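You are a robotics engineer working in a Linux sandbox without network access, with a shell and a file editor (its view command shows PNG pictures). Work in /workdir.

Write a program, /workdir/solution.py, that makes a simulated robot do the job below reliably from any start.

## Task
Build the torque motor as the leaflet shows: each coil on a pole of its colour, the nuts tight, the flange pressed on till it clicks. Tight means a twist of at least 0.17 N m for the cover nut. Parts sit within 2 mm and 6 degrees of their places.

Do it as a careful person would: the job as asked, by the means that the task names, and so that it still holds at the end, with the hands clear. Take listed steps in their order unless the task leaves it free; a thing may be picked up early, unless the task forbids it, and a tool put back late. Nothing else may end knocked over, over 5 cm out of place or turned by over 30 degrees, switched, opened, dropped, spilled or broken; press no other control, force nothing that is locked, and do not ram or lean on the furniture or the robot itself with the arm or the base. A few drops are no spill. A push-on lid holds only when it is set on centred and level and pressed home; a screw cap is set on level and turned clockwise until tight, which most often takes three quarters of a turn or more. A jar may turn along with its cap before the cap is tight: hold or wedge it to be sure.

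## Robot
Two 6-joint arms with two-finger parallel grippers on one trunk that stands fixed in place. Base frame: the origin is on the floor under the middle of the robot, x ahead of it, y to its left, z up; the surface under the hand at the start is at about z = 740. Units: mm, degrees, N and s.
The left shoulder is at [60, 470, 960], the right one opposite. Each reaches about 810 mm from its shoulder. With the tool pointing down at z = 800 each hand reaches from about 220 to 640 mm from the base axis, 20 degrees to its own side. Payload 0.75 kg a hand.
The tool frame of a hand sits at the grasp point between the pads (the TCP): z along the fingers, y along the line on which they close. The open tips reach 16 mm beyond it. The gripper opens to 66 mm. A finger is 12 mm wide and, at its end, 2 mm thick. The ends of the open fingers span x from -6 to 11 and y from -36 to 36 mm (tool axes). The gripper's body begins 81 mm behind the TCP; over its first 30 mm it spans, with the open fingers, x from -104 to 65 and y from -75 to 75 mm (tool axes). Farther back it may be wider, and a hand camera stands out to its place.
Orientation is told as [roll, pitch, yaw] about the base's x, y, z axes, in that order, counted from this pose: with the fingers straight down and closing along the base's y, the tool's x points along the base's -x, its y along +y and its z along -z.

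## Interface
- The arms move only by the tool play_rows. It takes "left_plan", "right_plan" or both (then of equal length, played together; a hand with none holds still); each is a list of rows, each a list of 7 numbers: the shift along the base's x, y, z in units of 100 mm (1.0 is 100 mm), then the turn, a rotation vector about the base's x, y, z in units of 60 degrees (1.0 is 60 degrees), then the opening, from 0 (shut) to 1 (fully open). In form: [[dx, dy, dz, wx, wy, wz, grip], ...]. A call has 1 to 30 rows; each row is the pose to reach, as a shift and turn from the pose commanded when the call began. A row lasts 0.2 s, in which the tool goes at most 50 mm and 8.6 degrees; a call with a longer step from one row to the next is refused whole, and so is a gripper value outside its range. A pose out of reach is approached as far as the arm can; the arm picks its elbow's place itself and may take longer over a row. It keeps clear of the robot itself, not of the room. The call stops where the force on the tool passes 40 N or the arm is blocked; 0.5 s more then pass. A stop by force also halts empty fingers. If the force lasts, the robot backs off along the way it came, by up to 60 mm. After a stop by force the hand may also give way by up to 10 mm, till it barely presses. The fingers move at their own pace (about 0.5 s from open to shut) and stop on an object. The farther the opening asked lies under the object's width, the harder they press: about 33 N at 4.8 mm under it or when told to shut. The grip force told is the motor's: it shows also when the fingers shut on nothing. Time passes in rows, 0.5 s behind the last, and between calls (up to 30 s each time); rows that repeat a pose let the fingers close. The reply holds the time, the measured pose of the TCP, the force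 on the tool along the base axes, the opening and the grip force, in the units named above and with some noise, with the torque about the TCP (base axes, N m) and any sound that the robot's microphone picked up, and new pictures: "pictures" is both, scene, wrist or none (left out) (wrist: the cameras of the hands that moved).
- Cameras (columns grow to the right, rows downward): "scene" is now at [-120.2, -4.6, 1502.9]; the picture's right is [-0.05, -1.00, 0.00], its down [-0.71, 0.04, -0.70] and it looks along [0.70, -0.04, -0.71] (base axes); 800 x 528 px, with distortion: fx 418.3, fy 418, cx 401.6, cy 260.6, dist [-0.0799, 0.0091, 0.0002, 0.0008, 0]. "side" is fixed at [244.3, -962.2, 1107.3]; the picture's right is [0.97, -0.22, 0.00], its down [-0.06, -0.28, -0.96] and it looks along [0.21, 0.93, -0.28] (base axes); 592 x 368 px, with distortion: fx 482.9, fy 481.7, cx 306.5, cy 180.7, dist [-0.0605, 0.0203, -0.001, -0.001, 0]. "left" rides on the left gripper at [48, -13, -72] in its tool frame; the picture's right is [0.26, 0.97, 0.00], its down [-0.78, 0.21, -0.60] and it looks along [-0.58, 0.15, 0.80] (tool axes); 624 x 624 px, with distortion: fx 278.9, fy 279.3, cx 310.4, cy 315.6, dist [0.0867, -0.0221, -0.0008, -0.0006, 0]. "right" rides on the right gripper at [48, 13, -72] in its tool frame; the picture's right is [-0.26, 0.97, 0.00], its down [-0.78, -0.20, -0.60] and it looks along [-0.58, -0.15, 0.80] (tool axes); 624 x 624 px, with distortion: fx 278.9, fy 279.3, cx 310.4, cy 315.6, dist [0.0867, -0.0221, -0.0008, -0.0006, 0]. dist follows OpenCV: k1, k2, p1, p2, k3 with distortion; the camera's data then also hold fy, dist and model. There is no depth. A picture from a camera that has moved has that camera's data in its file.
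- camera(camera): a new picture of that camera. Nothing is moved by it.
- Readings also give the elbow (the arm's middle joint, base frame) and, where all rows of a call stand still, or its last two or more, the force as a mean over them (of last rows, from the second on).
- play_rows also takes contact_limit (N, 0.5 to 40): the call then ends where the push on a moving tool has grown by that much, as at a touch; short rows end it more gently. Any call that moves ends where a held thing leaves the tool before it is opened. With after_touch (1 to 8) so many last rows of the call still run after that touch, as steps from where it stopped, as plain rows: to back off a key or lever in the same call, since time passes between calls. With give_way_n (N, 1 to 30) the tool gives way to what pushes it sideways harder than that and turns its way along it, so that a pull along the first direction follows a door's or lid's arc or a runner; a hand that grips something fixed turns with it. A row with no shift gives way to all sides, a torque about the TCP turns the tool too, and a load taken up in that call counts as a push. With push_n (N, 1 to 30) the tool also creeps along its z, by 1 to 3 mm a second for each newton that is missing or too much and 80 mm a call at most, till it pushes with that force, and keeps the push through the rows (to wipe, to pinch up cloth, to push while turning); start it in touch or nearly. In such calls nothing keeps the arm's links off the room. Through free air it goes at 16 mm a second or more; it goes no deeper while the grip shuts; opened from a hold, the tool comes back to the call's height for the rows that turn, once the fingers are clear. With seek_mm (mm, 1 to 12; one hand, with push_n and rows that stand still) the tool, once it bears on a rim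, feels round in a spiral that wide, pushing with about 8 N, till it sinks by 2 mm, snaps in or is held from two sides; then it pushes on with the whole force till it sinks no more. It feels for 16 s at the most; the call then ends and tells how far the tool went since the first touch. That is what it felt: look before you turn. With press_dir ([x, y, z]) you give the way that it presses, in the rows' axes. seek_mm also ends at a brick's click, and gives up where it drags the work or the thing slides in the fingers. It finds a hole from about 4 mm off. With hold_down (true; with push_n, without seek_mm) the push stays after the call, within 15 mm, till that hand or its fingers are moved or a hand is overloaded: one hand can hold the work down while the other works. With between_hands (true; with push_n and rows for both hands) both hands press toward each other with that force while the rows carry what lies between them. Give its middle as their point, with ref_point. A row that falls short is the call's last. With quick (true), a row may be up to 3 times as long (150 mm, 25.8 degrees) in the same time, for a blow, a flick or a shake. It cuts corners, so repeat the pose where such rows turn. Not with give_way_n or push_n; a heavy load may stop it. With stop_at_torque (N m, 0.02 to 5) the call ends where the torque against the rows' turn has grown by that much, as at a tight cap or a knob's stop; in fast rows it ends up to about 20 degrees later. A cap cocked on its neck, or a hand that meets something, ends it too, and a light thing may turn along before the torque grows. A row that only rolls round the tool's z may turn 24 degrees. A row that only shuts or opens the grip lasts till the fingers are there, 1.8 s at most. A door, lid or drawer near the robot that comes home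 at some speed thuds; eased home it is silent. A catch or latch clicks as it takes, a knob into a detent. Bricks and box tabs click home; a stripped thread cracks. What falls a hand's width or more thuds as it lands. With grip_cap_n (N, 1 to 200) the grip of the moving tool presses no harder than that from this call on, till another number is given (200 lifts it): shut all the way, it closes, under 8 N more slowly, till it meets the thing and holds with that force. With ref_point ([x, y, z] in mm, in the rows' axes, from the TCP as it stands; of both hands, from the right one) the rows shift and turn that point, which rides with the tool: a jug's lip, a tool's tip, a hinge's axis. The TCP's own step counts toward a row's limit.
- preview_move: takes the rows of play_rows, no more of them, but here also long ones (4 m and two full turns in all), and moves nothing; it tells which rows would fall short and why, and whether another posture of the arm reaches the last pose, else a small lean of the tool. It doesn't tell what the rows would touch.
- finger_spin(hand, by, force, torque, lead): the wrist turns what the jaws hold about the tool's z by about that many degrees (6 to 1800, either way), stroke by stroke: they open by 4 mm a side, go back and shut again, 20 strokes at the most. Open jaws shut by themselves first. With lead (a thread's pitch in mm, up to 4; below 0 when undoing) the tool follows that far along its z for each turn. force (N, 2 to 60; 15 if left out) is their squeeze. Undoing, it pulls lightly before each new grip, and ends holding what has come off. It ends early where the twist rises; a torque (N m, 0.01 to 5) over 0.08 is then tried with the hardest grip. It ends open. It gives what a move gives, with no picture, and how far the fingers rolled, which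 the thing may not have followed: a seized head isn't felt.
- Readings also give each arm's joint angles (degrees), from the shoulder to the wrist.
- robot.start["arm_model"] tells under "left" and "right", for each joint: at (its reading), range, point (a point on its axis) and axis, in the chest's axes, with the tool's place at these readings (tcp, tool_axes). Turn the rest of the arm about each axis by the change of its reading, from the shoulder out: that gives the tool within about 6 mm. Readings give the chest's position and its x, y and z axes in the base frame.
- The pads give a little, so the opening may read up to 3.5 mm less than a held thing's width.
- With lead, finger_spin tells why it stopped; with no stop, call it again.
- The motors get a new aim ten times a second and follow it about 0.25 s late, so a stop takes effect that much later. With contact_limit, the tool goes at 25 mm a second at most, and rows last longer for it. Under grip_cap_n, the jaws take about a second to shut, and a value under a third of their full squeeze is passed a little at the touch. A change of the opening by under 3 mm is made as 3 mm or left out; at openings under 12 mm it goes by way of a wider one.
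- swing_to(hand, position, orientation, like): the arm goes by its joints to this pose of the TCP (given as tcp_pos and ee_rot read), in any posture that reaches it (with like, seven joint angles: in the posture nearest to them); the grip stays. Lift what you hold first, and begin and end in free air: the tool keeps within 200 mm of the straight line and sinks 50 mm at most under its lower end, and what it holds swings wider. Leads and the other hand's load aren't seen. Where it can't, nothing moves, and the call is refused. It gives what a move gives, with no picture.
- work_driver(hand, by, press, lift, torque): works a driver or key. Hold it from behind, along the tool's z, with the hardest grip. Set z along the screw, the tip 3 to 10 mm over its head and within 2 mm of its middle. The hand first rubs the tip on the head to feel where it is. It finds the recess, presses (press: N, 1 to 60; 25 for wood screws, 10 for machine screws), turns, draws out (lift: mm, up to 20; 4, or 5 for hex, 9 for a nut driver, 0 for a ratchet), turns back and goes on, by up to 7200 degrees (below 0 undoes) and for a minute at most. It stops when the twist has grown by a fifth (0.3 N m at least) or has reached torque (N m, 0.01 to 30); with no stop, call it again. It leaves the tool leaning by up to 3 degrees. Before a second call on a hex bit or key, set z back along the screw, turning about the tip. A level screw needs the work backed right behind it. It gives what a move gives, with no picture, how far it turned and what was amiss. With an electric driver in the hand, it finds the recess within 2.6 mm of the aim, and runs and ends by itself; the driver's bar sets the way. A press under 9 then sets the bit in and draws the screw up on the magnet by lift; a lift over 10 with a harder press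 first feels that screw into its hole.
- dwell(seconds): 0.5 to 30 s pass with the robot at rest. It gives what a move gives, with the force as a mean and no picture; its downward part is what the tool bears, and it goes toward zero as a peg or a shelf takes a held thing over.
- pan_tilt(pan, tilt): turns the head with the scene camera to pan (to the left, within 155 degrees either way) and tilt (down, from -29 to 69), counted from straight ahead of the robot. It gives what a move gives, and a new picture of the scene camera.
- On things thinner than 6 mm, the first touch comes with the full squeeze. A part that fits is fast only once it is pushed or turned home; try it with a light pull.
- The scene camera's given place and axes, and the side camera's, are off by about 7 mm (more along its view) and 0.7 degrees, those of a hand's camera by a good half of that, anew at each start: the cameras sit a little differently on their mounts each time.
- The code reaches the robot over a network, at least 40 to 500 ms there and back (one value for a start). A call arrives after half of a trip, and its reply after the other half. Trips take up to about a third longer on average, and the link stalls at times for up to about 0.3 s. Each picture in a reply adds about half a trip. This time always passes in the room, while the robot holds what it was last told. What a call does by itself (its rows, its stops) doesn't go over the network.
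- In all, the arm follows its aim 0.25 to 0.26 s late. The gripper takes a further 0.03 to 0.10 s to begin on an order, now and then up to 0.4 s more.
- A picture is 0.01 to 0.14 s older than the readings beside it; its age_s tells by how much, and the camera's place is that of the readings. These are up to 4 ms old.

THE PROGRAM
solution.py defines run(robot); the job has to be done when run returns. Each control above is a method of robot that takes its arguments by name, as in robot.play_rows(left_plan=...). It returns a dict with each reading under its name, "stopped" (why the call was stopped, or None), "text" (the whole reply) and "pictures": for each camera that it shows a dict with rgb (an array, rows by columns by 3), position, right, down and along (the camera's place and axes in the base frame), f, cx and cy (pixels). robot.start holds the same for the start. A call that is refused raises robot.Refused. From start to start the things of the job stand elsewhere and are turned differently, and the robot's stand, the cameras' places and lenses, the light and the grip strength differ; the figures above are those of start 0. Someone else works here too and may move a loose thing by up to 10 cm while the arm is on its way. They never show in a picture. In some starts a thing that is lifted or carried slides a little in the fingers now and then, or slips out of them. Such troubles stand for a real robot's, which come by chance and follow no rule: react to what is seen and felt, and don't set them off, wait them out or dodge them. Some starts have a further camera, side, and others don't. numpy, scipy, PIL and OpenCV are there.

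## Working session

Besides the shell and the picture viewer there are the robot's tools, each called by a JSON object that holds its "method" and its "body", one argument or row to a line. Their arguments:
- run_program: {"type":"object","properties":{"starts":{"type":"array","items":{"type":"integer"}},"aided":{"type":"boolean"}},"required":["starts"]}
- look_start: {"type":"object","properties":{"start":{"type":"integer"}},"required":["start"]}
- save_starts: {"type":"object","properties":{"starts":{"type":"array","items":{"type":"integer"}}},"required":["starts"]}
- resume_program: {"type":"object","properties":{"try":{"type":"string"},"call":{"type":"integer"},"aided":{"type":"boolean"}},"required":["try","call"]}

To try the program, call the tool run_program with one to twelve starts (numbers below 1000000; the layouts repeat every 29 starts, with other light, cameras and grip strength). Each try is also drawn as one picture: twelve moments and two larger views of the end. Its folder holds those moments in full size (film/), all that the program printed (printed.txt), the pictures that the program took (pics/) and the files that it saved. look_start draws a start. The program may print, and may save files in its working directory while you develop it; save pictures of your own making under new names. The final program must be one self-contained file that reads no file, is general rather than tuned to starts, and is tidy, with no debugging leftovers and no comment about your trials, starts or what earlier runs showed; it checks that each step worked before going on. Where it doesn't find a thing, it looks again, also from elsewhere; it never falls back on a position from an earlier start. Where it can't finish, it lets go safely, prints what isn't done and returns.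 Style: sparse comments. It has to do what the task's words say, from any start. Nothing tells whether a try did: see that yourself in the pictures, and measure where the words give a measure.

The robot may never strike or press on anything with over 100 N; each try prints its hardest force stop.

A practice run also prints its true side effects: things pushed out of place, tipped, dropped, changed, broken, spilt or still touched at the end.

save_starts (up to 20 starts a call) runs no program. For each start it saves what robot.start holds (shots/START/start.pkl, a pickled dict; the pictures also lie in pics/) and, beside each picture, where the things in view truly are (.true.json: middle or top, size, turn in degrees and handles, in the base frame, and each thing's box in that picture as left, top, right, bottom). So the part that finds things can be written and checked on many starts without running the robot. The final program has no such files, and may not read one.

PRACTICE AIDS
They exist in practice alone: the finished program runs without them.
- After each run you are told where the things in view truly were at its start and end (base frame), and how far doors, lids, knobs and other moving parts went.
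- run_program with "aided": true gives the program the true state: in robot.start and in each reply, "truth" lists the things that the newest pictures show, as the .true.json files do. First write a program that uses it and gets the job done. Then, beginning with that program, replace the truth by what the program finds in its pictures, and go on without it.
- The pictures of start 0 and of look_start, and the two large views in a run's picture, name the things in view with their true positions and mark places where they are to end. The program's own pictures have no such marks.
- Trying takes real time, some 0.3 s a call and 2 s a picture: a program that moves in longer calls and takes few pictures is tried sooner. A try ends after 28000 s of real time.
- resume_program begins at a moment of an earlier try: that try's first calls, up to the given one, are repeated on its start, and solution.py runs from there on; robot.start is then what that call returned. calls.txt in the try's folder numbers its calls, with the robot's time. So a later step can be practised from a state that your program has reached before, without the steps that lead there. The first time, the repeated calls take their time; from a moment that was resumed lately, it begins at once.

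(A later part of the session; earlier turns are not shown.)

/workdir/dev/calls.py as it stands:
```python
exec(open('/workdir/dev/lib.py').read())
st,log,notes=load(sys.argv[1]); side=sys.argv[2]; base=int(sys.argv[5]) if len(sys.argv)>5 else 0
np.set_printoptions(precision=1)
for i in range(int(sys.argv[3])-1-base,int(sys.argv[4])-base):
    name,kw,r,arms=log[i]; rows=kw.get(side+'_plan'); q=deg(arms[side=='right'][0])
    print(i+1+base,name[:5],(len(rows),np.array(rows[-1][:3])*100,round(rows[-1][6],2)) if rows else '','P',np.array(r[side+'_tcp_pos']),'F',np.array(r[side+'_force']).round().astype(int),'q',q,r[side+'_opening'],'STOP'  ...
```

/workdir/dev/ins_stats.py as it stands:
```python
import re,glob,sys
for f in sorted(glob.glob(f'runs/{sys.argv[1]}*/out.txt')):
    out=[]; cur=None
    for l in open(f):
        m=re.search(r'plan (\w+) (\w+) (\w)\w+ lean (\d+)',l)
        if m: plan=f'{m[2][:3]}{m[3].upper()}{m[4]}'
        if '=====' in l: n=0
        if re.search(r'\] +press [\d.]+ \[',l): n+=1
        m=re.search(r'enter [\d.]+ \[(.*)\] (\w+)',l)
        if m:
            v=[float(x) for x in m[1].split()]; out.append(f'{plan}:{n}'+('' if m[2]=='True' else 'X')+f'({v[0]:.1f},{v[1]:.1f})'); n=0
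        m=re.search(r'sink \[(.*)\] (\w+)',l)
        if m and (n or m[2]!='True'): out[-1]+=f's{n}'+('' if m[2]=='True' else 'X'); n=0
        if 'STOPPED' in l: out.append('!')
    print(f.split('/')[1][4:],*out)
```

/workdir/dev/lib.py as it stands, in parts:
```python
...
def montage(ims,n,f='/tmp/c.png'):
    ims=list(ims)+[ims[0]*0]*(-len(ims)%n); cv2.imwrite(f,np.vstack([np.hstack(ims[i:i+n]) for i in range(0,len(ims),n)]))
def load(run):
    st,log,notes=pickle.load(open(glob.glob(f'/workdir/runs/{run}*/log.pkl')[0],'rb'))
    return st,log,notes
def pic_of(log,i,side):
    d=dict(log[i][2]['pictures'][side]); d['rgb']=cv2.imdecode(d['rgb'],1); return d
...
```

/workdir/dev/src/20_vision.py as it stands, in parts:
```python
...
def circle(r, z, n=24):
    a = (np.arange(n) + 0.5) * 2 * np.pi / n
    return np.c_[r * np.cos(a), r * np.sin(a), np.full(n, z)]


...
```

{"method": "run_program", "body": {
  "starts": [0,11,14,15,19,22,25,28,2,3,9,21],
  "aided": true
}}

```text
start 0: the program ran to its end; ended at 1462 s after 785 calls; force stops 1, the hardest at 40 N; side effects: none; picture: runs/023_start0/film.png
truly, at the start (base frame, mm): motor stator middle [466.0, -78.0, 776.0], turned -96.0 degrees; red coil middle [294.0, -125.0, 752.0], turned 9.0 degrees; yellow coil middle [286.0, 25.0, 752.0], turned 116.0 degrees; blue coil middle [597.0, 82.0, 752.0], turned -95.0 degrees; red coil middle [554.0, 196.0, 752.0], turned -66.0 degrees; yellow coil middle [477.0, 59.0, 752.0], turned 175.0 degrees; blue coil middle [337.0, 82.0, 752.0], turned -31.0 degrees; ball bearing middle [436.0, 218.0, 745.0], turned 1.0 degrees; magnet rotor middle [336.0, -270.0, 761.0], turned -173.0 degrees; motor cover middle [547.0, -330.0, 750.0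], turned -102.0 degrees; output flange middle [632.0, -84.0, 747.0], turned -3.0 degrees; cover nut middle [401.0, 58.0, 749.0], turned -72.0 degrees; cover nut middle [622.0, -169.0, 749.0], turned -144.0 degrees; cover nut middle [409.0, 132.0, 749.0], turned 145.0 degrees; green plug middle [430.0, -618.0, 747.0], turned 1.0 degrees
truly, at the end (base frame, mm): motor stator middle [465.0, -79.0, 776.0], turned -97.0 degrees; red coil middle [460.0, -124.0, 768.0], turned -11.0 degrees; yellow coil middle [502.0, -106.0, 768.0], turned 56.0 degrees; blue coil middle [507.0, -60.0, 768.0], turned -115.0 degrees; red coil middle [470.0, -33.0, 768.0], turned -75.0 degrees; yellow coil middle [428.0, -51.0, 768.0], turned 135.0 degrees; blue coil middle [423.0, -97.0, 768.0], turned -1.0 degrees; ball bearing middle [465.0, -79.0, 789.0], turned 1.0 degrees; magnet rotor middle [465.0, -79.0, 805.0], turned -174.0 degrees; motor cover middle [465.0, -79.0, 806.0], turned -96.0 degrees; output flange middle [465.0, -79.0, 828.0], turned -38.0 degrees; cover nut middle [534.0, -87.0, 810.0], turned -116.0 degrees; cover nut middle [423.0, -135.0, 810.0], turned 53.0 degrees; cover nut middle [437.0, -14.0, 810.0], turned 94.0 degrees; green plug middle [430.0, -618.0, 747.0], turned 1.0 degrees; orange plug middle [480.0, -648.0, 747.0], turned 1.0 degrees

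start 11: the program ran to its end; ended at 1634 s after 880 calls; force stops 1, the hardest at 40 N; side effects: none; picture: runs/023_start11/film.png
truly, at the start (base frame, mm): motor stator middle [540.0, -31.0, 776.0], turned -85.0 degrees; red coil middle [653.0, 100.0, 752.0], turned -55.0 degrees; yellow coil middle [346.0, 134.0, 752.0], turned -56.0 degrees; blue coil middle [355.0, 51.0, 752.0], turned -89.0 degrees; red coil middle [525.0, -214.0, 752.0], turned 144.0 degrees; yellow coil middle [675.0, 261.0, 752.0], turned 144.0 degrees; blue coil middle [366.0, 228.0, 752.0], turned -54.0 degrees; ball bearing middle [444.0, 133.0, 745.0], turned -154.0 degrees; magnet rotor middle [390.0, -322.0, 761.0], turned 93.0 degrees; motor cover middle [573.0, -344.0, 750.0], turned 173.0 degrees; output flange middle [477.0, 222.0, 747.0], turned 126.0 degrees; cover nut middle [326.0, -200.0, 749.0], turned -171.0 degrees; cover nut middle [641.0, 171.0, 749.0], turned -170.0 degrees; cover nut middle [380.0, -34.0, 749.0], turned -30.0 degrees
truly, at the end (base frame, mm): motor stator middle [539.0, -31.0, 776.0], turned -86.0 degrees; red coil middle [537.0, 15.0, 768.0], turned -57.0 degrees; yellow coil middle [498.0, -11.0, 768.0], turned -99.0 degrees; blue coil middle [501.0, -56.0, 768.0], turned -71.0 degrees; red coil middle [542.0, -77.0, 768.0], turned 152.0 degrees; yellow coil middle [580.0, -52.0, 768.0], turned 122.0 degrees; blue coil middle [577.0, -6.0, 768.0], turned -26.0 degrees; ball bearing middle [539.0, -31.0, 789.0], turned -148.0 degrees; magnet rotor middle [539.0, -31.0, 805.0], turned 141.0 degrees; motor cover middle [540.0, -31.0, 806.0], turned 154.0 degrees; output flange middle [539.0, -31.0, 828.0],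 turned 136.0 degrees; cover nut middle [508.0, -94.0, 810.0], turned 153.0 degrees; cover nut middle [501.0, 27.0, 810.0], turned 132.0 degrees; cover nut middle [609.0, -27.0, 810.0], turned -52.0 degrees; green plug middle [480.0, -568.0, 747.0], turned 1.0 degrees; yellow plug middle [380.0, -668.0, 747.0], turned 1.0 degrees

start 14: the program ran to its end; ended at 1357 s after 754 calls; force stops 0; side effects: none; picture: runs/023_start14/film.png
truly, at the start (base frame, mm): motor stator middle [535.0, 16.0, 776.0], turned -138.0 degrees; red coil middle [359.0, 180.0, 752.0], turned -49.0 degrees; yellow coil middle [343.0, 261.0, 752.0], turned -10.0 degrees; blue coil middle [361.0, -81.0, 752.0], turned 98.0 degrees; red coil middle [293.0, -62.0, 752.0], turned 30.0 degrees; yellow coil middle [546.0, 270.0, 752.0], turned -101.0 degrees; blue coil middle [272.0, 53.0, 752.0], turned 78.0 degrees; ball bearing middle [325.0, 7.0, 745.0], turned 88.0 degrees; magnet rotor middle [305.0, -258.0, 761.0], turned -56.0 degrees; motor cover middle [552.0, -221.0, 750.0], turned -86.0 degrees; output flange middle [580.0, 363.0, 747.0], turned -109.0 degrees; cover nut middle [636.0, 203.0, 749.0], turned -106.0 degrees; cover nut middle [335.0, 76.0, 749.0], turned -117.0 degrees; cover nut middle [412.0, 176.0, 749.0], turned -158.0 degrees
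truly, at the end (base frame, mm): motor stator middle [534.0, 14.0, 776.0], turned -139.0 degrees; red coil middle [569.0, 44.0, 768.0], turned -39.0 degrees; yellow coil middle [543.0, -31.0, 768.0], turned -2.0 degrees; blue coil middle [578.0, -1.0, 768.0], turned 140.0 degrees; red coil middle [500.0, -16.0, 768.0], turned 59.0 degrees; yellow coil middle [526.0, 59.0, 768.0], turned -103.0 degrees; blue coil middle [491.0, 29.0, 768.0], turned 67.0 degrees; ball bearing middle [534.0, 14.0, 789.0], turned 106.0 degrees; magnet rotor middle [534.0, 14.0, 805.0], turned -97.0 degrees; motor cover middle [534.0, 14.0, 806.0], turned -19.0 degrees; output flange middle [534.0, 14.0, 828.0], turned -139.0 degrees; cover nut middle [465.0, 1.0, 810.0], turned -151.0 degrees; cover nut middle [580.0, -39.0, 810.0], turned -165.0 degrees; cover nut middle [557.0, 80.0, 810.0], turned 178.0 degrees; green plug middle [430.0, -518.0, 747.0], turned 1.0 degrees; yellow plug middle [330.0, -618.0, 747.0], turned 1.0 degrees

start 15: the program ran to its end; ended at 1841 s after 1144 calls; force stops 0; side effects: none; picture: runs/023_start15/film.png
truly, at the start (base frame, mm): motor stator middle [585.0, -50.0, 776.0], turned -159.0 degrees; red coil middle [311.0, 43.0, 752.0], turned 44.0 degrees; yellow coil middle [373.0, 151.0, 752.0], turned -52.0 degrees; blue coil middle [579.0, 100.0, 752.0], turned 32.0 degrees; red coil middle [439.0, -11.0, 752.0], turned 87.0 degrees; yellow coil middle [368.0, -75.0, 752.0], turned 51.0 degrees; blue coil middle [676.0, 212.0, 752.0], turned 27.0 degrees; ball bearing middle [371.0, 236.0, 745.0], turned -157.0 degrees; magnet rotor middle [410.0, -265.0, 761.0], turned -99.0 degrees; motor cover middle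 [598.0, -284.0, 750.0], turned -175.0 degrees; output flange middle [447.0, 168.0, 747.0], turned -34.0 degrees; cover nut middle [634.0, 119.0, 749.0], turned 11.0 degrees; cover nut middle [350.0, -149.0, 749.0], turned 139.0 degrees; cover nut middle [303.0, -200.0, 749.0], turned 36.0 degrees
truly, at the end (base frame, mm): motor stator middle [584.0, -47.0, 776.0], turned -156.0 degrees; red coil middle [626.0, -29.0, 768.0], turned -3.0 degrees; yellow coil middle [589.0, -2.0, 768.0], turned -20.0 degrees; blue coil middle [547.0, -20.0, 768.0], turned 15.0 degrees; red coil middle [543.0, -66.0, 768.0], turned 111.0 degrees; yellow coil middle [580.0, -93.0, 768.0], turned 34.0 degrees; blue coil middle [621.0, -74.0, 768.0], turned -1.0 degrees; ball bearing middle [584.0, -47.0, 789.0], turned 167.0 degrees; magnet rotor middle [584.0, -47.0, 805.0], turned -36.0 degrees; motor cover middle [585.0, -48.0, 806.0], turned -156.0 degrees; output flange middle [584.0, -47.0, 828.0], turned -64.0 degrees; cover nut middle [625.0, 10.0, 810.0], turned -35.0 degrees; cover nut middle [613.0, -111.0, 810.0], turned 77.0 degrees; cover nut middle [515.0, -40.0, 810.0], turned 17.0 degrees; green plug middle [480.0, -568.0, 747.0], turned 1.0 degrees; yellow plug middle [380.0, -668.0, 747.0], turned 1.0 degrees

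start 19: the program ran to its end; ended at 1330 s after 738 calls; force stops 0; side effects: none; picture: runs/023_start19/film.png
truly, at the start (base frame, mm): motor stator middle [474.0, -159.0, 776.0], turned 97.0 degrees; red coil middle [577.0, 33.0, 752.0], turned -144.0 degrees; yellow coil middle [427.0, 30.0, 752.0], turned -31.0 degrees; blue coil middle [330.0, 215.0, 752.0], turned 22.0 degrees; red coil middle [591.0, -27.0, 752.0], turned -149.0 degrees; yellow coil middle [605.0, -171.0, 752.0], turned -61.0 degrees; blue coil middle [416.0, 147.0, 752.0], turned -81.0 degrees; ball bearing middle [617.0, 175.0, 745.0], turned -80.0 degrees; magnet rotor middle [362.0, -406.0, 761.0], turned -176.0 degrees; motor cover middle [537.0, -362.0, 750.0], turned -100.0 degrees; output flange middle [493.0, 201.0, 747.0], turned -129.0 degrees; cover nut middle [353.0, 7.0, 749.0], turned 15.0 degrees; cover nut middle [362.0, 65.0, 749.0], turned -58.0 degrees; cover nut middle [500.0, 6.0, 749.0], turned 0.0 degrees
truly, at the end (base frame, mm): motor stator middle [473.0, -160.0, 776.0], turned 98.0 degrees; red coil middle [466.0, -114.0, 768.0], turned -122.0 degrees; yellow coil middle [515.0, -177.0, 768.0], turned -11.0 degrees; blue coil middle [509.0, -132.0, 768.0], turned 12.0 degrees; red coil middle [479.0, -205.0, 768.0], turned -158.0 degrees; yellow coil middle [430.0, -142.0, 768.0], turned -50.0 degrees; blue coil middle [436.0, -188.0, 768.0], turned -150.0 degrees; ball bearing middle [473.0, -160.0, 789.0], turned -131.0 degrees; magnet rotor middle [473.0, -160.0, 805.0], turned -146.0 degrees; motor cover middle [473.0, -159.0, 806.0], turned -22.0 degrees; output flange middle [473.0, -160.0, 828.0], turned -119.0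 degrees; cover nut middle [499.0, -95.0, 810.0], turned -25.0 degrees; cover nut middle [403.0, -169.0, 810.0], turned -116.0 degrees; cover nut middle [516.0, -215.0, 810.0], turned -43.0 degrees; green plug middle [430.0, -668.0, 747.0], turned 1.0 degrees; orange plug middle [480.0, -698.0, 747.0], turned 1.0 degrees

start 22: the program ran to its end; ended at 2062 s after 1370 calls; force stops 11, the hardest at 40 N; side effects: none; picture: runs/023_start22/film.png
truly, at the start (base frame, mm): motor stator middle [615.0, -68.0, 776.0], turned 4.0 degrees; red coil middle [380.0, 356.0, 752.0], turned 70.0 degrees; yellow coil middle [350.0, 234.0, 752.0], turned 146.0 degrees; blue coil middle [478.0, 13.0, 752.0], turned 17.0 degrees; red coil middle [482.0, 300.0, 752.0], turned -179.0 degrees; yellow coil middle [400.0, 98.0, 752.0], turned 129.0 degrees; blue coil middle [633.0, 162.0, 752.0], turned -172.0 degrees; ball bearing middle [404.0, 183.0, 745.0], turned 179.0 degrees; magnet rotor middle [417.0, -208.0, 761.0], turned 179.0 degrees; motor cover middle [605.0, -283.0, 750.0], turned 80.0 degrees; output flange middle [485.0, 135.0, 747.0], turned -91.0 degrees; cover nut middle [465.0, -52.0, 749.0], turned 154.0 degrees; cover nut middle [385.0, -59.0, 749.0], turned -86.0 degrees; cover nut middle [425.0, 26.0, 749.0], turned 92.0 degrees
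truly, at the end (base frame, mm): motor stator middle [611.0, -70.0, 776.0], turned 2.0 degrees; red coil middle [565.0, -72.0, 768.0], turned 28.0 degrees; yellow coil middle [633.0, -30.0, 768.0], turned 113.0 degrees; blue coil middle [635.0, -109.0, 768.0], turned -26.0 degrees; red coil middle [657.0, -69.0, 768.0], turned 90.0 degrees; yellow coil middle [589.0, -111.0, 768.0], turned 76.0 degrees; blue coil middle [587.0, -31.0, 768.0], turned -162.0 degrees; ball bearing middle [611.0, -70.0, 789.0], turned 145.0 degrees; magnet rotor middle [611.0, -70.0, 805.0], turned -147.0 degrees; motor cover middle [611.0, -71.0, 806.0], turned 122.0 degrees; output flange middle [611.0, -70.0, 828.0], turned -111.0 degrees; cover nut middle [608.0, 0.0, 810.0], turned 98.0 degrees; cover nut middle [551.0, -107.0, 810.0], turned -136.0 degrees; cover nut middle [673.0, -103.0, 810.0], turned 62.0 degrees; yellow plug middle [380.0, -618.0, 747.0], turned 1.0 degrees; green plug middle [480.0, -518.0, 747.0], turned 1.0 degrees

start 25: the program ran to its end; ended at 814 s after 486 calls; force stops 4, the hardest at 40 N; side effects: none; picture: runs/023_start25/film.png
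truly, at the start (base frame, mm): motor stator middle [571.0, -4.0, 776.0], turned -11.0 degrees; red coil middle [530.0, 389.0, 752.0], turned -49.0 degrees; yellow coil middle [408.0, 26.0, 752.0], turned -32.0 degrees; blue coil middle [383.0, 93.0, 752.0], turned -7.0 degrees; red coil middle [605.0, 146.0, 752.0], turned 106.0 degrees; yellow coil middle [516.0, 192.0, 752.0], turned 169.0 degrees; blue coil middle [457.0, 168.0, 752.0], turned 130.0 degrees; ball bearing middle [403.0, 348.0, 745.0], turned 10.0 degrees; magnet rotor middle [436.0, -265.0, 761.0], turned 41.0 degrees; motor cover middle [664.0, -253.0, 750.0], turned -63.0 degrees; output flange middle [621.0, 314.0, 747.0], turned -63.0 degrees; cover nut middle [392.0, 268.0, 749.0], turned 84.0 degrees; cover nut middle [395.0, 172.0, 749.0], turned 4.0 degrees; cover nut middle [383.0, -33.0, 749.0], turned -158.0 degrees
truly, at the end (base frame, mm): motor stator middle [571.0, -4.0, 776.0], turned -11.0 degrees; red coil middle [526.0, 5.0, 768.0], turned -119.0 degrees; yellow coil middle [540.0, -39.0, 768.0], turned -1.0 degrees; blue coil middle [586.0, -48.0, 768.0], turned -37.0 degrees; red coil middle [616.0, -13.0, 768.0], turned 137.0 degrees; yellow coil middle [601.0, 30.0, 768.0], turned 128.0 degrees; blue coil middle [556.0, 39.0, 768.0], turned 130.0 degrees; ball bearing middle [571.0, -4.0, 789.0], turned 29.0 degrees; magnet rotor middle [439.0, -269.0, 761.0], turned 43.0 degrees; motor cover middle [664.0, -253.0, 750.0], turned -63.0 degrees; output flange middle [621.0, 314.0, 747.0], turned -63.0 degrees; cover nut middle [392.0, 268.0, 749.0], turned 84.0 degrees; cover nut middle [395.0, 172.0, 749.0], turned 4.0 degrees; cover nut middle [383.0, -33.0, 749.0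], turned -158.0 degrees; yellow plug middle [430.0, -618.0, 747.0], turned 1.0 degrees; green plug middle [530.0, -518.0, 747.0], turned 1.0 degrees
Traceback (most recent call last):
  File "solution.py", line 1198, in measure
    motor = self.sight_motor(picture, kind, self.motor.at(foot))
  File "solution.py", line 1193, in sight_motor
    raise Trouble('the motor is not where it was')
<run_path>.Trouble: the motor is not where it was

start 28: the program ran to its end; ended at 1704 s after 999 calls; force stops 0; side effects: none; picture: runs/023_start28/film.png
truly, at the start (base frame, mm): motor stator middle [465.0, 22.0, 776.0], turned -90.0 degrees; red coil middle [649.0, 329.0, 752.0], turned 1.0 degrees; yellow coil middle [504.0, 215.0, 752.0], turned 52.0 degrees; blue coil middle [595.0, 144.0, 752.0], turned -87.0 degrees; red coil middle [425.0, -168.0, 752.0], turned 20.0 degrees; yellow coil middle [612.0, 247.0, 752.0], turned 103.0 degrees; blue coil middle [527.0, 300.0, 752.0], turned 154.0 degrees; ball bearing middle [307.0, 406.0, 745.0], turned -99.0 degrees; magnet rotor middle [329.0, -295.0, 761.0], turned -144.0 degrees; motor cover middle [557.0, -363.0, 750.0], turned 107.0 degrees; output flange middle [342.0, 186.0, 747.0], turned -67.0 degrees; cover nut middle [587.0, 4.0, 749.0], turned 101.0 degrees; cover nut middle [328.0, -121.0, 749.0], turned -30.0 degrees; cover nut middle [416.0, 327.0, 749.0], turned -126.0 degrees; leaflet middle [773.0, -11.0, 873.0], turned -90.0 degrees
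truly, at the end (base frame, mm): motor stator middle [465.0, 23.0, 776.0], turned -90.0 degrees; red coil middle [465.0, 69.0, 768.0], turned -30.0 degrees; yellow coil middle [425.0, 45.0, 768.0], turned 31.0 degrees; blue coil middle [505.0, 46.0, 768.0], turned -117.0 degrees; red coil middle [465.0, -24.0, 768.0], turned 31.0 degrees; yellow coil middle [505.0, 0.0, 768.0], turned 57.0 degrees; blue coil middle [425.0, -1.0, 768.0], turned 124.0 degrees; ball bearing middle [465.0, 22.0, 789.0], turned -86.0 degrees; magnet rotor middle [465.0, 22.0, 805.0], turned -89.0 degrees; motor cover middle [465.0, 22.0, 806.0], turned 150.0 degrees; output flange middle [465.0, 22.0, 828.0], turned -67.0 degrees; cover nut middle [535.0, 23.0, 810.0], turned 47.0 degrees; cover nut middle [430.0, -38.0, 810.0], turned -115.0 degrees; cover nut middle [430.0, 83.0, 810.0], turned -178.0 degrees; green plug middle [430.0, -518.0, 747.0], turned 1.0 degrees; yellow plug middle [330.0, -618.0, 747.0], turned 1.0 degrees

start 2: the program ran to its end; ended at 708 s after 388 calls; force stops 0; side effects: none; picture: runs/023_start2/film.png
truly, at the start (base frame, mm): motor stator middle [472.0, 111.0, 776.0], turned -83.0 degrees; red coil middle [457.0, 245.0, 752.0], turned -74.0 degrees; yellow coil middle [662.0, 383.0, 752.0], turned -85.0 degrees; blue coil middle [308.0, 144.0, 752.0], turned 157.0 degrees; red coil middle [616.0, 280.0, 752.0], turned -27.0 degrees; yellow coil middle [456.0, 388.0, 752.0], turned -133.0 degrees; blue coil middle [521.0, 306.0, 752.0], turned 143.0 degrees; ball bearing middle [609.0, 209.0, 745.0], turned 58.0 degrees; magnet rotor middle [328.0, -89.0, 761.0], turned -93.0 degrees; motor cover middle [532.0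, -221.0, 750.0], turned 146.0 degrees; output flange middle [351.0, 426.0, 747.0], turned 109.0 degrees; cover nut middle [604.0, 122.0, 749.0], turned 61.0 degrees; cover nut middle [306.0, 37.0, 749.0], turned -23.0 degrees; cover nut middle [353.0, 325.0, 749.0], turned -109.0 degrees
truly, at the end (base frame, mm): motor stator middle [472.0, 111.0, 776.0], turned -83.0 degrees; red coil middle [467.0, 157.0, 768.0], turned -84.0 degrees; yellow coil middle [514.0, 94.0, 768.0], turned -85.0 degrees; blue coil middle [435.0, 84.0, 768.0], turned 147.0 degrees; red coil middle [477.0, 66.0, 768.0], turned 3.0 degrees; yellow coil middle [430.0, 129.0, 768.0], turned 178.0 degrees; blue coil middle [509.0, 139.0, 768.0], turned 134.0 degrees; ball bearing middle [472.0, 111.0, 789.0], turned 48.0 degrees; magnet rotor middle [323.0, -93.0, 761.0], turned -95.0 degrees; motor cover middle [532.0, -221.0, 750.0], turned 146.0 degrees; output flange middle [351.0, 426.0, 747.0], turned 109.0 degrees; cover nut middle [604.0, 122.0, 749.0], turned 61.0 degrees; cover nut middle [306.0, 37.0, 749.0], turned -23.0 degrees; cover nut middle [353.0, 325.0, 749.0], turned -109.0 degrees; yellow plug middle [330.0, -518.0, 747.0], turned 1.0 degrees; blue plug middle [380.0, -548.0, 747.0], turned 1.0 degrees
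Traceback (most recent call last):
  File "solution.py", line 1646, in _stepped
    trace('=====',kind.name); snapshot(self); return _step(self,kind,*a,**k)
                                                     ~~~~~^^^^^^^^^^^^^^^^^^
  File "solution.py", line 1439, in fit
    raise Trouble(f'the {kind.name} is not on its seat')
<run_path>.Trouble: the magnet rotor is not on its seat

start 3: the program ran to its end; ended at 739 s after 465 calls; force stops 0; side effects: none; picture: runs/023_start3/film.png
truly, at the start (base frame, mm): motor stator middle [491.0, 113.0, 776.0], turned -89.0 degrees; red coil middle [328.0, 326.0, 752.0], turned -132.0 degrees; yellow coil middle [343.0, 208.0, 752.0], turned 164.0 degrees; blue coil middle [542.0, 385.0, 752.0], turned 88.0 degrees; red coil middle [320.0, -102.0, 752.0], turned -13.0 degrees; yellow coil middle [398.0, -45.0, 752.0], turned 164.0 degrees; blue coil middle [617.0, 185.0, 752.0], turned 30.0 degrees; ball bearing middle [364.0, 135.0, 745.0], turned -8.0 degrees; magnet rotor middle [353.0, -267.0, 761.0], turned -148.0 degrees; motor cover middle [539.0, -218.0, 750.0], turned -87.0 degrees; output flange middle [613.0, 272.0, 747.0], turned -142.0 degrees; cover nut middle [366.0, 51.0, 749.0], turned 63.0 degrees; cover nut middle [315.0, -12.0, 749.0], turned -101.0 degrees; cover nut middle [268.0, -78.0, 749.0], turned 127.0 degrees
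truly, at the end (base frame, mm): motor stator middle [491.0, 113.0, 776.0], turned -89.0 degrees; red coil middle [490.0, 159.0, 768.0], turned -142.0 degrees; yellow coil middle [451.0, 135.0, 768.0], turned 154.0 degrees; blue coil middle [452.0, 89.0, 768.0], turned 89.0 degrees; red coil middle [492.0, 67.0, 768.0], turned 26.0 degrees; yellow coil middle [531.0, 91.0, 768.0], turned -157.0 degrees; blue coil middle [531.0, 137.0, 768.0], turned 0.0 degrees; ball bearing middle [491.0, 113.0, 789.0], turned 0.0 degrees; magnet rotor middle [421.0, -66.0, 761.0], turned -129.0 degrees; motor cover middle [539.0, -218.0, 750.0], turned -87.0 degrees; output flange middle [613.0, 272.0, 747.0], turned -142.0 degrees; cover nut middle [366.0, 51.0, 749.0], turned 63.0 degrees; cover nut middle [315.0, -12.0, 749.0], turned -101.0 degrees; cover nut middle [268.0, -78.0, 749.0], turned 127.0 degrees; green plug middle [430.0, -518.0, 747.0], turned 1.0 degrees; yellow plug middle [330.0, -618.0, 747.0], turned 1.0 degrees
Traceback (most recent call last):
  File "solution.py", line 1646, in _stepped
    trace('=====',kind.name); snapshot(self); return _step(self,kind,*a,**k)
                                                     ~~~~~^^^^^^^^^^^^^^^^^^
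  File "solution.py", line 1439, in fit
    raise Trouble(f'the {kind.name} is not on its seat')
<run_path>.Trouble: the magnet rotor is not on its seat

start 9: the program ran to its end; ended at 1599 s after 886 calls; force stops 0; side effects: none; picture: runs/023_start9/film.png
truly, at the start (base frame, mm): motor stator middle [564.0, -126.0, 776.0], turned 86.0 degrees; red coil middle [606.0, 137.0, 752.0], turned -24.0 degrees; yellow coil middle [349.0, -48.0, 752.0], turned -62.0 degrees; blue coil middle [524.0, 113.0, 752.0], turned 18.0 degrees; red coil middle [397.0, 159.0, 752.0], turned -29.0 degrees; yellow coil middle [398.0, 223.0, 752.0], turned -169.0 degrees; blue coil middle [598.0, 294.0, 752.0], turned -179.0 degrees; ball bearing middle [304.0, 230.0, 745.0], turned -86.0 degrees; magnet rotor middle [307.0, -261.0, 761.0], turned 65.0 degrees; motor cover middle [545.0, -370.0, 750.0], turned -96.0 degrees; output flange middle [676.0, 275.0, 747.0], turned 53.0 degrees; cover nut middle [494.0, 48.0, 749.0], turned -81.0 degrees; cover nut middle [327.0, 30.0, 749.0], turned -131.0 degrees; cover nut middle [373.0, -144.0, 749.0], turned 109.0 degrees; small impeller middle [535.0, 840.0, 770.0], turned -90.0 degrees
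truly, at the end (base frame, mm): motor stator middle [562.0, -126.0, 776.0], turned 87.0 degrees; red coil middle [565.0, -80.0, 768.0], turned -81.0 degrees; yellow coil middle [524.0, -101.0, 768.0], turned -91.0 degrees; blue coil middle [522.0, -147.0, 768.0], turned -62.0 degrees; red coil middle [560.0, -172.0, 768.0], turned -89.0 degrees; yellow coil middle [601.0, -151.0, 768.0], turned 162.0 degrees; blue coil middle [603.0, -105.0, 768.0], turned 142.0 degrees; magnet rotor middle [563.0, -126.0, 805.0], turned 37.0 degrees; motor cover middle [563.0, -126.0, 806.0], turned -33.0 degrees; output flange middle [563.0, -126.0, 828.0], turned -17.0 degrees; cover nut middle [492.0, -122.0, 810.0], turned -113.0 degrees; cover nut middle [600.0, -67.0, 810.0], turned 170.0 degrees; cover nut middle [594.0, -188.0, 810.0], turned 8.0 degrees; green plug middle [430.0, -568.0, 747.0], turned 1.0 degrees; yellow plug middle [330.0, -668.0, 747.0], turned 1.0 degrees; orange plug middle [480.0, -598.0, 747.0], turned 1.0 degrees

start 21: the program ran to its end; ended at 1229 s after 697 calls; force stops 0; side effects: none; picture: runs/023_start21/film.png
truly, at the start (base frame, mm): motor stator middle [535.0, 63.0, 776.0], turned -90.0 degrees; red coil middle [625.0, 208.0, 752.0], turned 40.0 degrees; yellow coil middle [540.0, 300.0, 752.0], turned 140.0 degrees; blue coil middle [387.0, 137.0, 752.0], turned -59.0 degrees; red coil middle [661.0, 143.0, 752.0], turned 72.0 degrees; yellow coil middle [452.0, 229.0, 752.0], turned 79.0 degrees; blue coil middle [647.0, 368.0, 752.0], turned -136.0 degrees; ball bearing middle [370.0, 440.0, 745.0], turned 32.0 degrees; magnet rotor middle [382.0, -227.0, 761.0], turned -34.0 degrees; motor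 cover middle [588.0, -164.0, 750.0], turned 18.0 degrees; output flange middle [548.0, 396.0, 747.0], turned 42.0 degrees; cover nut middle [376.0, -22.0, 749.0], turned 168.0 degrees; cover nut middle [414.0, 279.0, 749.0], turned 79.0 degrees; cover nut middle [349.0, 296.0, 749.0], turned 168.0 degrees
truly, at the end (base frame, mm): motor stator middle [535.0, 63.0, 776.0], turned -89.0 degrees; red coil middle [534.0, 109.0, 768.0], turned 20.0 degrees; yellow coil middle [495.0, 86.0, 768.0], turned 100.0 degrees; blue coil middle [495.0, 40.0, 768.0], turned -48.0 degrees; red coil middle [535.0, 17.0, 768.0], turned 13.0 degrees; yellow coil middle [575.0, 41.0, 768.0], turned 100.0 degrees; blue coil middle [574.0, 87.0, 768.0], turned 174.0 degrees; ball bearing middle [535.0, 63.0, 789.0], turned 25.0 degrees; magnet rotor middle [535.0, 63.0, 805.0], turned 18.0 degrees; motor cover middle [535.0, 63.0, 806.0], turned 31.0 degrees; output flange middle [535.0, 63.0, 828.0], turned 12.0 degrees; cover nut middle [604.0, 64.0, 810.0], turned 164.0 degrees; cover nut middle [500.0, 2.0, 810.0], turned 17.0 degrees; cover nut middle [499.0, 123.0, 810.0], turned 138.0 degrees; yellow plug middle [380.0, -568.0, 747.0], turned 1.0 degrees; green plug middle [480.0, -468.0, 747.0], turned 1.0 degrees
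```

```bash
cd /workdir; for s in 0 11 14 15 19 22 25 28 2 3 9 21; do echo "--- $s: $(grep -E "TROUBLE|STOPPED|REPLY" runs/023_start$s/out.txt | sed -E 's/STOPPED stopped in row [0-9]+ \(([lr]).*(force|held|torque|blocked).*/\1:\2/; s/ [0-9]+s\]//; s/TROUBLE Trouble//; s/REPLY//' | grep -v torque | cut -c1-70 | tr '\n' ' ' | cut -c1-700)"; done; python dev/ins_stats.py 023 | sed 's/([-0-9.,]*)//g'
```

```text
--- 0: [234 l:force [293 r:held [319 r:held [781  {'heard': 'snap'} 
--- 11: [525 r:force [876  {'heard': 'snap'} 
--- 14: [750  {'heard': 'snap'} 
--- 15: [1140  {'heard': 'snap'} 
--- 19: [734  {'heard': 'snap'} 
--- 22: [228 r:force [255 r:force [330 l:force [395 r:force [397 r:force [399 r:force [540 r:force [656 r:force [699 r:force [725 r:force [809 r:force [1366  {'heard': 'snap'} 
--- 25: [92 l:force [105 l:force [108 l:force [110 l:force [322  the magnet rotor does not sit well in the fingers [346  the magnet rotor is not on its seat [369  the motor is not where it was [390  the motor is not where it was [411  the motor is not where it was [435  the magnet rotor is not on its seat [456  the motor is not where it was [477  the motor is not where it was 
--- 28: [97 l:held [116  the yellow coil is not on its seat [488  the motor cover did not go on [510  the motor is not where it was [995  {'heard': 'snap'} 
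--- 2: [219  the motor is not where it was [244  the magnet rotor is not on its seat [263  the motor is not where it was [288  the magnet rotor is not on its seat [307  the motor is not where it was [332  the magnet rotor is not on its seat [352  the motor is not where it was [377  the magnet rotor is not on its seat 
--- 3: [273  the motor is not where it was [300  the magnet rotor is not on its seat [322  the motor is not where it was [349  the magnet rotor is not on its seat [372  the motor is not where it was [399  the magnet rotor is not on its seat [425  the motor is not where it was [452  the magnet rotor is not on its seat 
--- 9: [882  {'heard': 'snap'} 
--- 21: [693  {'heard': 'snap'} 
start0 coiR0:1 coiL28:8 coiL22:9 coiR0:2 coiR16:1 coiL40:2 ! beaL34:9 rotR8:1 rotR8:1 ! ! covR0:2 covR0:2 nutR16:18 ! ! ! nutL16:1 ! ! nutR22:1 ! ! ! flaR50:2
start11 coiR22:2 coiL45:2 coiL28:20 coiR34:10 coiR16:1 coiL45:2 beaL40:2 rotR50:1 rotR50:19 covR28:1 covR28:2 nutR45:9 ! ! ! ! nutL28:2 ! ! ! nutR8:2 ! ! ! flaL40:2
start14 coiL28:9 coiL34:2 coiL22:6 coiL40:8 coiL16:2 coiL40:2 beaL28:8 rotR45:2 rotR45:18 covR34:2 covR34:9 nutR34:2 ! ! ! nutL22:1 ! ! ! nutL22:2 ! ! ! flaL28:8
start15 coiR22:2 coiR45:2 coiR22:2 coiL45:18 coiL45:1 coiR40:1 beaR34:12 rotR50:1 rotR50:19 covR34:2 covR34:13 nutL50:6 ! ! ! nutR28:11 ! ! ! nutR22:5 ! ! ! flaR34:2
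start19 coiR40:2 coiL45:8 coiR16:2 coiR16:2 coiR0:2 coiR0:9 beaR0:2 rotR0:1 rotR0:2 covR0:1 covR0:2 nutR8:1 ! ! ! nutR16:1 ! ! ! nutR22:7 ! ! flaR0:2
start2 coiL0:2 coiL16:7 coiL0:2 coiL16:2 coiL0:1 coiL8:2 beaL16:2
start21 coiL22:2 coiL40:2 coiL8:1 coiL34:11 coiL16:2 coiL28:2 beaL22:2 rotL34:2 rotL34:2 covR50:1 covR50:18 nutL34:7 ! ! ! nutL28:2 ! ! ! nutL0:2 ! ! ! flaL22:7
start22 coiR28:11 coiR45:2 coiR34:2 coiR50:11 ! ! coiR40:10 coiL50:4 ! ! ! ! beaR40:18 rotR50:2 rotR50:7 covR45:19 ! covR45:18 nutR50:1 ! ! ! ! ! ! ! nutR50:18 ! ! ! nutR16:2 ! ! ! flaR40:2
start25 coiL28:11 ! coiL50:9 ! ! ! coiR34:2 coiL40:2 coiL28:2 coiR34:2 beaL40:12
start28 coiL16:2 coiR8:2 ! coiL8:2 coiL28:2 coiL16:2 coiL22:1 beaL16:10 rotR34:1 rotR34:9 covR22:1 covR22:24X covR22:1 covR22:24X covR22:2 covR22:24X covR22:2 covR22:16 nutL28:6 ! ! ! nutR0:1 ! ! nutL0:2 ! ! ! flaL16:2
start3 coiL0:11 coiR40:2 coiL0:1 coiL16:9 coiL8:2 coiL22:2 beaL0:8
start9 coiR8:2 coiR22:2 coiR16:8 coiR22:2 coiR8:2 coiR28:10 beaR16:7 rotR28:2 rotR28:9 covR22:5 covR22:2 nutR34:8 ! ! ! nutR16:1 ! ! ! nutR34:7 ! ! flaR22:2
```

```bash
cd /workdir; for s in 2 3 25; do echo "--- $s"; awk '/===== magnet/{n++} n==1' runs/023_start$s/out.txt | cut -c1-175 | grep -v settle | head -14; done
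```

```text
--- 2
[209 350s] ===== magnet rotor
[209 350s]   plan magnet rotor left lean 34 take -60 give -40 cost 22.1 [331.21 -94.4 ] seat [0. 0. 0.] cpu 0.3
[211 356s]   locate magnet rotor t [331.35 -94.64 737.8 ] tilt [0.12 0.31] yaw 0.0 sup 0.87/296 ([328.0, -89.0, 761.0], -93.0, 0)
[211 356s]   plan magnet rotor left lean 34 take -60 give -40 cost 22.2 [331.35 -94.64] seat [0. 0. 0.] cpu 0.3
[219 371s]   held magnet rotor t [476.64 106.05 830.1 ] tilt [-0.31 -0.16] yaw 19.9 sup 0.61/230 ([472.0, 111.0, 852.0], -74.0, 0)
[219 371s]   sight motor stator t [481.61 101.68 743.38] tilt [0.05 0.06] yaw 37.3 sup 0.10/123 ([472.0, 111.0, 776.0], -83.0, 0)
[219 371s] TROUBLE Trouble the motor is not where it was
[222 378s]   held magnet rotor t [331.58 -95.88 759.42] tilt [-0.13 -0.  ] yaw 0.0 sup 0.66/232 ([327.0, -90.0, 782.0], -94.0, 0)
[233 395s]   find motor stator t [475.27 106.46 739.68] tilt [0.27 0.28] yaw 37.0 sup 0.68/1438 ([472.0, 111.0, 776.0], -83.0, 0)
[235 399s]   find motor stator t [475.21 106.67 739.45] tilt [0.09 0.26] yaw 37.1 sup 0.71/1428 ([472.0, 111.0, 776.0], -83.0, 0)
[237 404s]   find motor stator t [476.75 106.71 740.08] tilt [ 0.07 -0.18] yaw 37.4 sup 0.78/1259 ([472.0, 111.0, 776.0], -83.0, 0)
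[239 409s]   find motor stator t [474.78 106.61 739.36] tilt [0.28 0.32] yaw 37.4 sup 0.74/1451 ([472.0, 111.0, 776.0], -83.0, 0)
[240 411s]   sight motor stator t [474.79 106.27 739.36] tilt [0.01 0.15] yaw 37.3 sup 0.77/456 ([472.0, 111.0, 776.0], -83.0, 0)
[240 411s] measured magnet rotor 44.0 [-0.08 -0.07 -7.24] tilt 0.3 sup 0.22/373
--- 3
[243 329s] ===== magnet rotor
[243 329s]   plan magnet rotor right lean 0 take 30 give 50 cost 52.5 [ 355.41 -266.7 ] SPOT [424.7 -60.2 740. ] cpu 0.5
[246 338s]   locate magnet rotor t [ 355.55 -265.14  739.95] tilt [-0.11 -0.05] yaw 0.0 sup 0.93/355 ([353.0, -267.0, 761.0], -148.0, 0)
[246 338s]   plan magnet rotor right lean 0 take 30 give 50 cost 53.1 [ 355.55 -265.14] SPOT [424.7 -60.2 740. ] cpu 0.5
[256 352s]   held magnet rotor t [426.82 -60.2  759.8 ] tilt [ 0.34 -0.31] yaw 19.8 sup 0.85/274 ([424.0, -63.0, 781.0], -128.0, 1)
[262 358s]   plan magnet rotor left lean 40 take -60 give -20 cost 30.2 [424.28 -61.02] seat [0. 0. 0.] cpu 0.3
[265 369s]   locate magnet rotor t [424.16 -61.49 740.19] tilt [0.14 0.04] yaw 0.0 sup 0.86/228 ([422.0, -64.0, 761.0], -127.0, 0)
[265 369s]   plan magnet rotor left lean 40 take -60 give -20 cost 29.3 [424.16 -61.49] seat [0. 0. 0.] cpu 0.3
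[273 383s]   held magnet rotor t [491.53 113.92 831.47] tilt [-0.24 -0.21] yaw 39.3 sup 0.58/226 ([490.0, 111.0, 853.0], -87.0, 1)
[273 383s]   sight motor stator t [498.11 120.29 741.74] tilt [-0.11 -0.01] yaw 31.6 sup 0.13/63 ([491.0, 113.0, 776.0], -89.0, 0)
[273 383s] TROUBLE Trouble the motor is not where it was
[276 389s]   held magnet rotor t [425.23 -63.1  762.85] tilt [-0.47 -0.29] yaw -0.6 sup 0.62/226 ([423.0, -65.0, 783.0], -127.0, 1)
[287 403s]   find motor stator t [492.34 116.7  739.92] tilt [0.22 0.15] yaw 31.4 sup 0.69/1466 ([491.0, 113.0, 776.0], -89.0, 0)
[289 407s]   find motor stator t [491.83 116.49 739.91] tilt [0.05 0.26] yaw 31.4 sup 0.69/1426 ([491.0, 113.0, 776.0], -89.0, 0)
--- 25
[300 448s] ===== magnet rotor
[300 448s]   plan magnet rotor right lean 50 take -10 give 40 cost 52.0 [ 443.35 -265.07] seat [0. 0. 0.] cpu 0.1
[303 460s]   locate magnet rotor t [ 440.   -265.75  739.35] tilt [-0.32  0.53] yaw -0.0 sup 0.86/167 ([436.0, -265.0, 761.0], 41.0, 0)
[303 460s]   plan magnet rotor right lean 50 take -10 give 40 cost 51.0 [ 440.   -265.75] seat [0. 0. 0.] cpu 0.1
[322 486s] TROUBLE Trouble the magnet rotor does not sit well in the fingers
[326 498s]   held magnet rotor t [ 440.73 -264.96  757.8 ] tilt [ 0.01 -0.37] yaw 1.4 sup 0.41/229 ([433.0, -267.0, 779.0], 43.0, 0)
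[337 515s]   find motor stator t [573.95  -0.65 740.13] tilt [-0.24  0.17] yaw -10.7 sup 0.69/1394 ([571.0, -4.0, 776.0], -11.0, 0)
[339 520s]   find motor stator t [574.21  -0.22 739.73] tilt [-0.05 -0.05] yaw -10.8 sup 0.70/1290 ([571.0, -4.0, 776.0], -11.0, 0)
[341 524s]   find motor stator t [573.73   0.3  739.98] tilt [-0.11 -0.02] yaw -10.7 sup 0.72/1414 ([571.0, -4.0, 776.0], -11.0, 0)
[342 526s]   sight motor stator t [573.73   0.37 739.62] tilt [-0.21 -0.  ] yaw -10.7 sup 0.75/471 ([571.0, -4.0, 776.0], -11.0, 0)
[342 526s] measured magnet rotor 44.0 [ 0.06  0.21 -7.68] tilt 1.3 sup 0.20/373
[344 530s]   sight motor stator t [574.34   0.06 739.66] tilt [-0.24  0.19] yaw -10.8 sup 0.75/367 ([571.0, -4.0, 776.0], -11.0, 0)
[344 530s] measured magnet rotor 44.0 [ 0.18 -0.25 -6.77] tilt 0.5 sup 0.16/372
[346 533s]   sight motor stator t [574.1    0.91 740.79] tilt [0.29 0.01] yaw -10.6 sup 0.71/374 ([571.0, -4.0, 776.0], -11.0, 0)
```

```bash
cd /workdir; cat > /tmp/v.py <<'E'
exec(open('/workdir/dev/lib.py').read())
ims=[]
for run,calls,tg in (('023_start2',(219,),'sight'),('023_start3',(273,),'sight'),('023_start25',(326,),'held'),('023_start25',(369,),'sight'),('023_start21',range(200,330),'sight'),('023_start15',range(300,420),'held magnet')):
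    st,log,notes=load(run); ns=[n for k,n in enumerate(notes) if n[0] in calls and tg in n[1] and (len(calls)==1 or 'rotor' in n[1]+notes[k-1][1])]
    n=ns[0]; im=cv2.resize(pic_of(log,*n[2])['rgb'][...,::-1],None,fx=2,fy=2)
    for x in n[3]: cv2.circle(im,tuple(np.round(x*2+.5).astype(int).tolist()),2,(255,0,255),-1)
    im=cv2.resize(im,(480,480),interpolation=cv2.INTER_AREA); cv2.putText(im,f'{run[4:]} {n[0]} {n[8]:.2f}',(3,14),0,.5,(255,255,255),1); ims.append(im)
montage(ims,3)
E
python /tmp/v.py;  python dev/calls.py 023_start25 right 305 323 | sed 's/array//g; s/  */ /g' | cut -c1-150
```

```text
305 play_ (1, ([ 3.6, 2.8, 14.6]), 0.82) P [ 443.4 -270.6 810. ] F [ 8 7 -9] q [ 45.8 27.6 125.7 -98.6 43.4 146.6] 53.7 
306 play_ (1, ([-1.2, 0.5, -6.4]), 0.82) P [ 441.8 -271.7 810.1] F [-3 -6 0] q [ 46. 27.5 125.7 -97.5 43.7 146.1] 53.7 
307 play_ (1, ([ 0.2, -0.7, 0.1]), 0.82) P [ 441.9 -271.5 810.2] F [-2 -4 1] q [ 46. 27.5 125.7 -97.6 43.7 146.1] 53.7 
308 play_ (1, ([-0.1, 0.1, -0.1]), 0.82) P [ 442.1 -271.3 810.4] F [-1 -3 0] q [ 46. 27.5 125.6 -97.5 43.8 146.1] 53.7 
309 play_ (1, ([-0.2, 0.2, -0.2]), 0.82) P [ 440.8 -273.3 809.4] F [-6 -6 0] q [ 46. 27.5 125.6 -96.2 43.8 145.4] 53.7 
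310 play_ (1, ([0.2, 0.5, 0.1]), 0.82) P [ 440.8 -272.5 809.4] F [-5 -4 0] q [ 46. 27.5 125.5 -96.2 43.6 145.4] 53.7 
311 play_ (5, ([ 1.4, -0.5, -38.9]), 0.82) P [ 442.7 -268.9 775. ] F [-7 -6 7] q [ 45.9 34. 124.5 -103.8 44. 153.9] 53.7 
312 play_ (1, ([ 0.8, 4.2, 12.8]), 0.82) P [ 441.5 -270.4 775.3] F [-2 -4 -4] q [ 46.2 34.1 124.4 -102.8 44.8 153.8] 53.7 
313 play_ (1, ([ 0.7, -1.3, -0.2]), 0.82) P [ 441.8 -270.7 775.2] F [-4 -2 -7] q [ 46.1 34.1 124.3 -102.4 44.7 153.2] 53.7 
314 play_ (1, ([-0.5, 1. , -0.1]), 0.82) P [ 441.7 -271.3 774.9] F [-4 -3 -7] q [ 46.1 34.1 124.2 -101.7 44.6 153.1] 53.7 
315 play_ (1, ([-2.6, -1.2, -7. ]), 0.82) P [ 441.6 -270.4 775.9] F [-3 -6 2] q [ 46.2 34. 124.1 -101.6 44.6 153.1] 53.7 
316 play_ (1, ([ 0.4, -0.4, -0.6]), 0.82) P [ 441.8 -270.1 776.1] F [-5 -6 1] q [ 46.2 34. 124.1 -101.6 44.7 153.2] 53.7 
317 play_ (1, ([-0.3, -0.1, -0.3]), 0.82) P [ 442.1 -270. 775.9] F [-6 -5 1] q [ 46.2 34.1 124. -101.6 44.7 153.2] 53.7 
318 play_ (1, ([-0.7, 0.9, -0.1]), 0.82) P [ 441.7 -269.4 776.1] F [-2 -3 2] q [ 46.3 34. 124. -101.6 44.6 153.2] 53.7 
319 play_ (1, ([0., 0., 0.]), 0.0) P [ 442. -267.8 775.9] F [-1 0 1] q [ 46.4 34.1 123.8 -101.5 44.5 153. ] 41.3 
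320 play_ (3, ([ 2.8, 1.6, 36.5]), 0.0) P [ 443.1 -267.5 799.4] F [ 7 8 -14] q [ 46.4 29.9 124.3 -97.7 44.1 147.8] 41.3 
321 play_ (23, ([127.3, 254. , 57.4]), 0.0) P [568.6 -12.5 854.3] F [-17 -14 0] q [ 42.9 48.3 67. -10.9 16.6 13.8] 41.3 
322 play_ (1, ([0., 0., 0.]), 0.0) P [568.9 -12.3 854.6] F [-15 -15 0] q [ 42.9 48.4 66.9 -10.9 16.6 13.8] 41.3 
323 play_ (9, ([-0.4, 2.2, 65.6]), 0.0) P [569.6 -11.4 887. ] F [ 3 3 -13] q [42.8 45.4 66.5 -9.3 18.8 12. ] 41.3 Traceback (most recent call last):
  File "/tmp/v.py", line 5, in <module>
    n=ns[0]; im=cv2.resize(pic_of(log,*n[2])['rgb'][...,::-1],None,fx=2,fy=2)
      ~~^^^
IndexError: list index out of range
```

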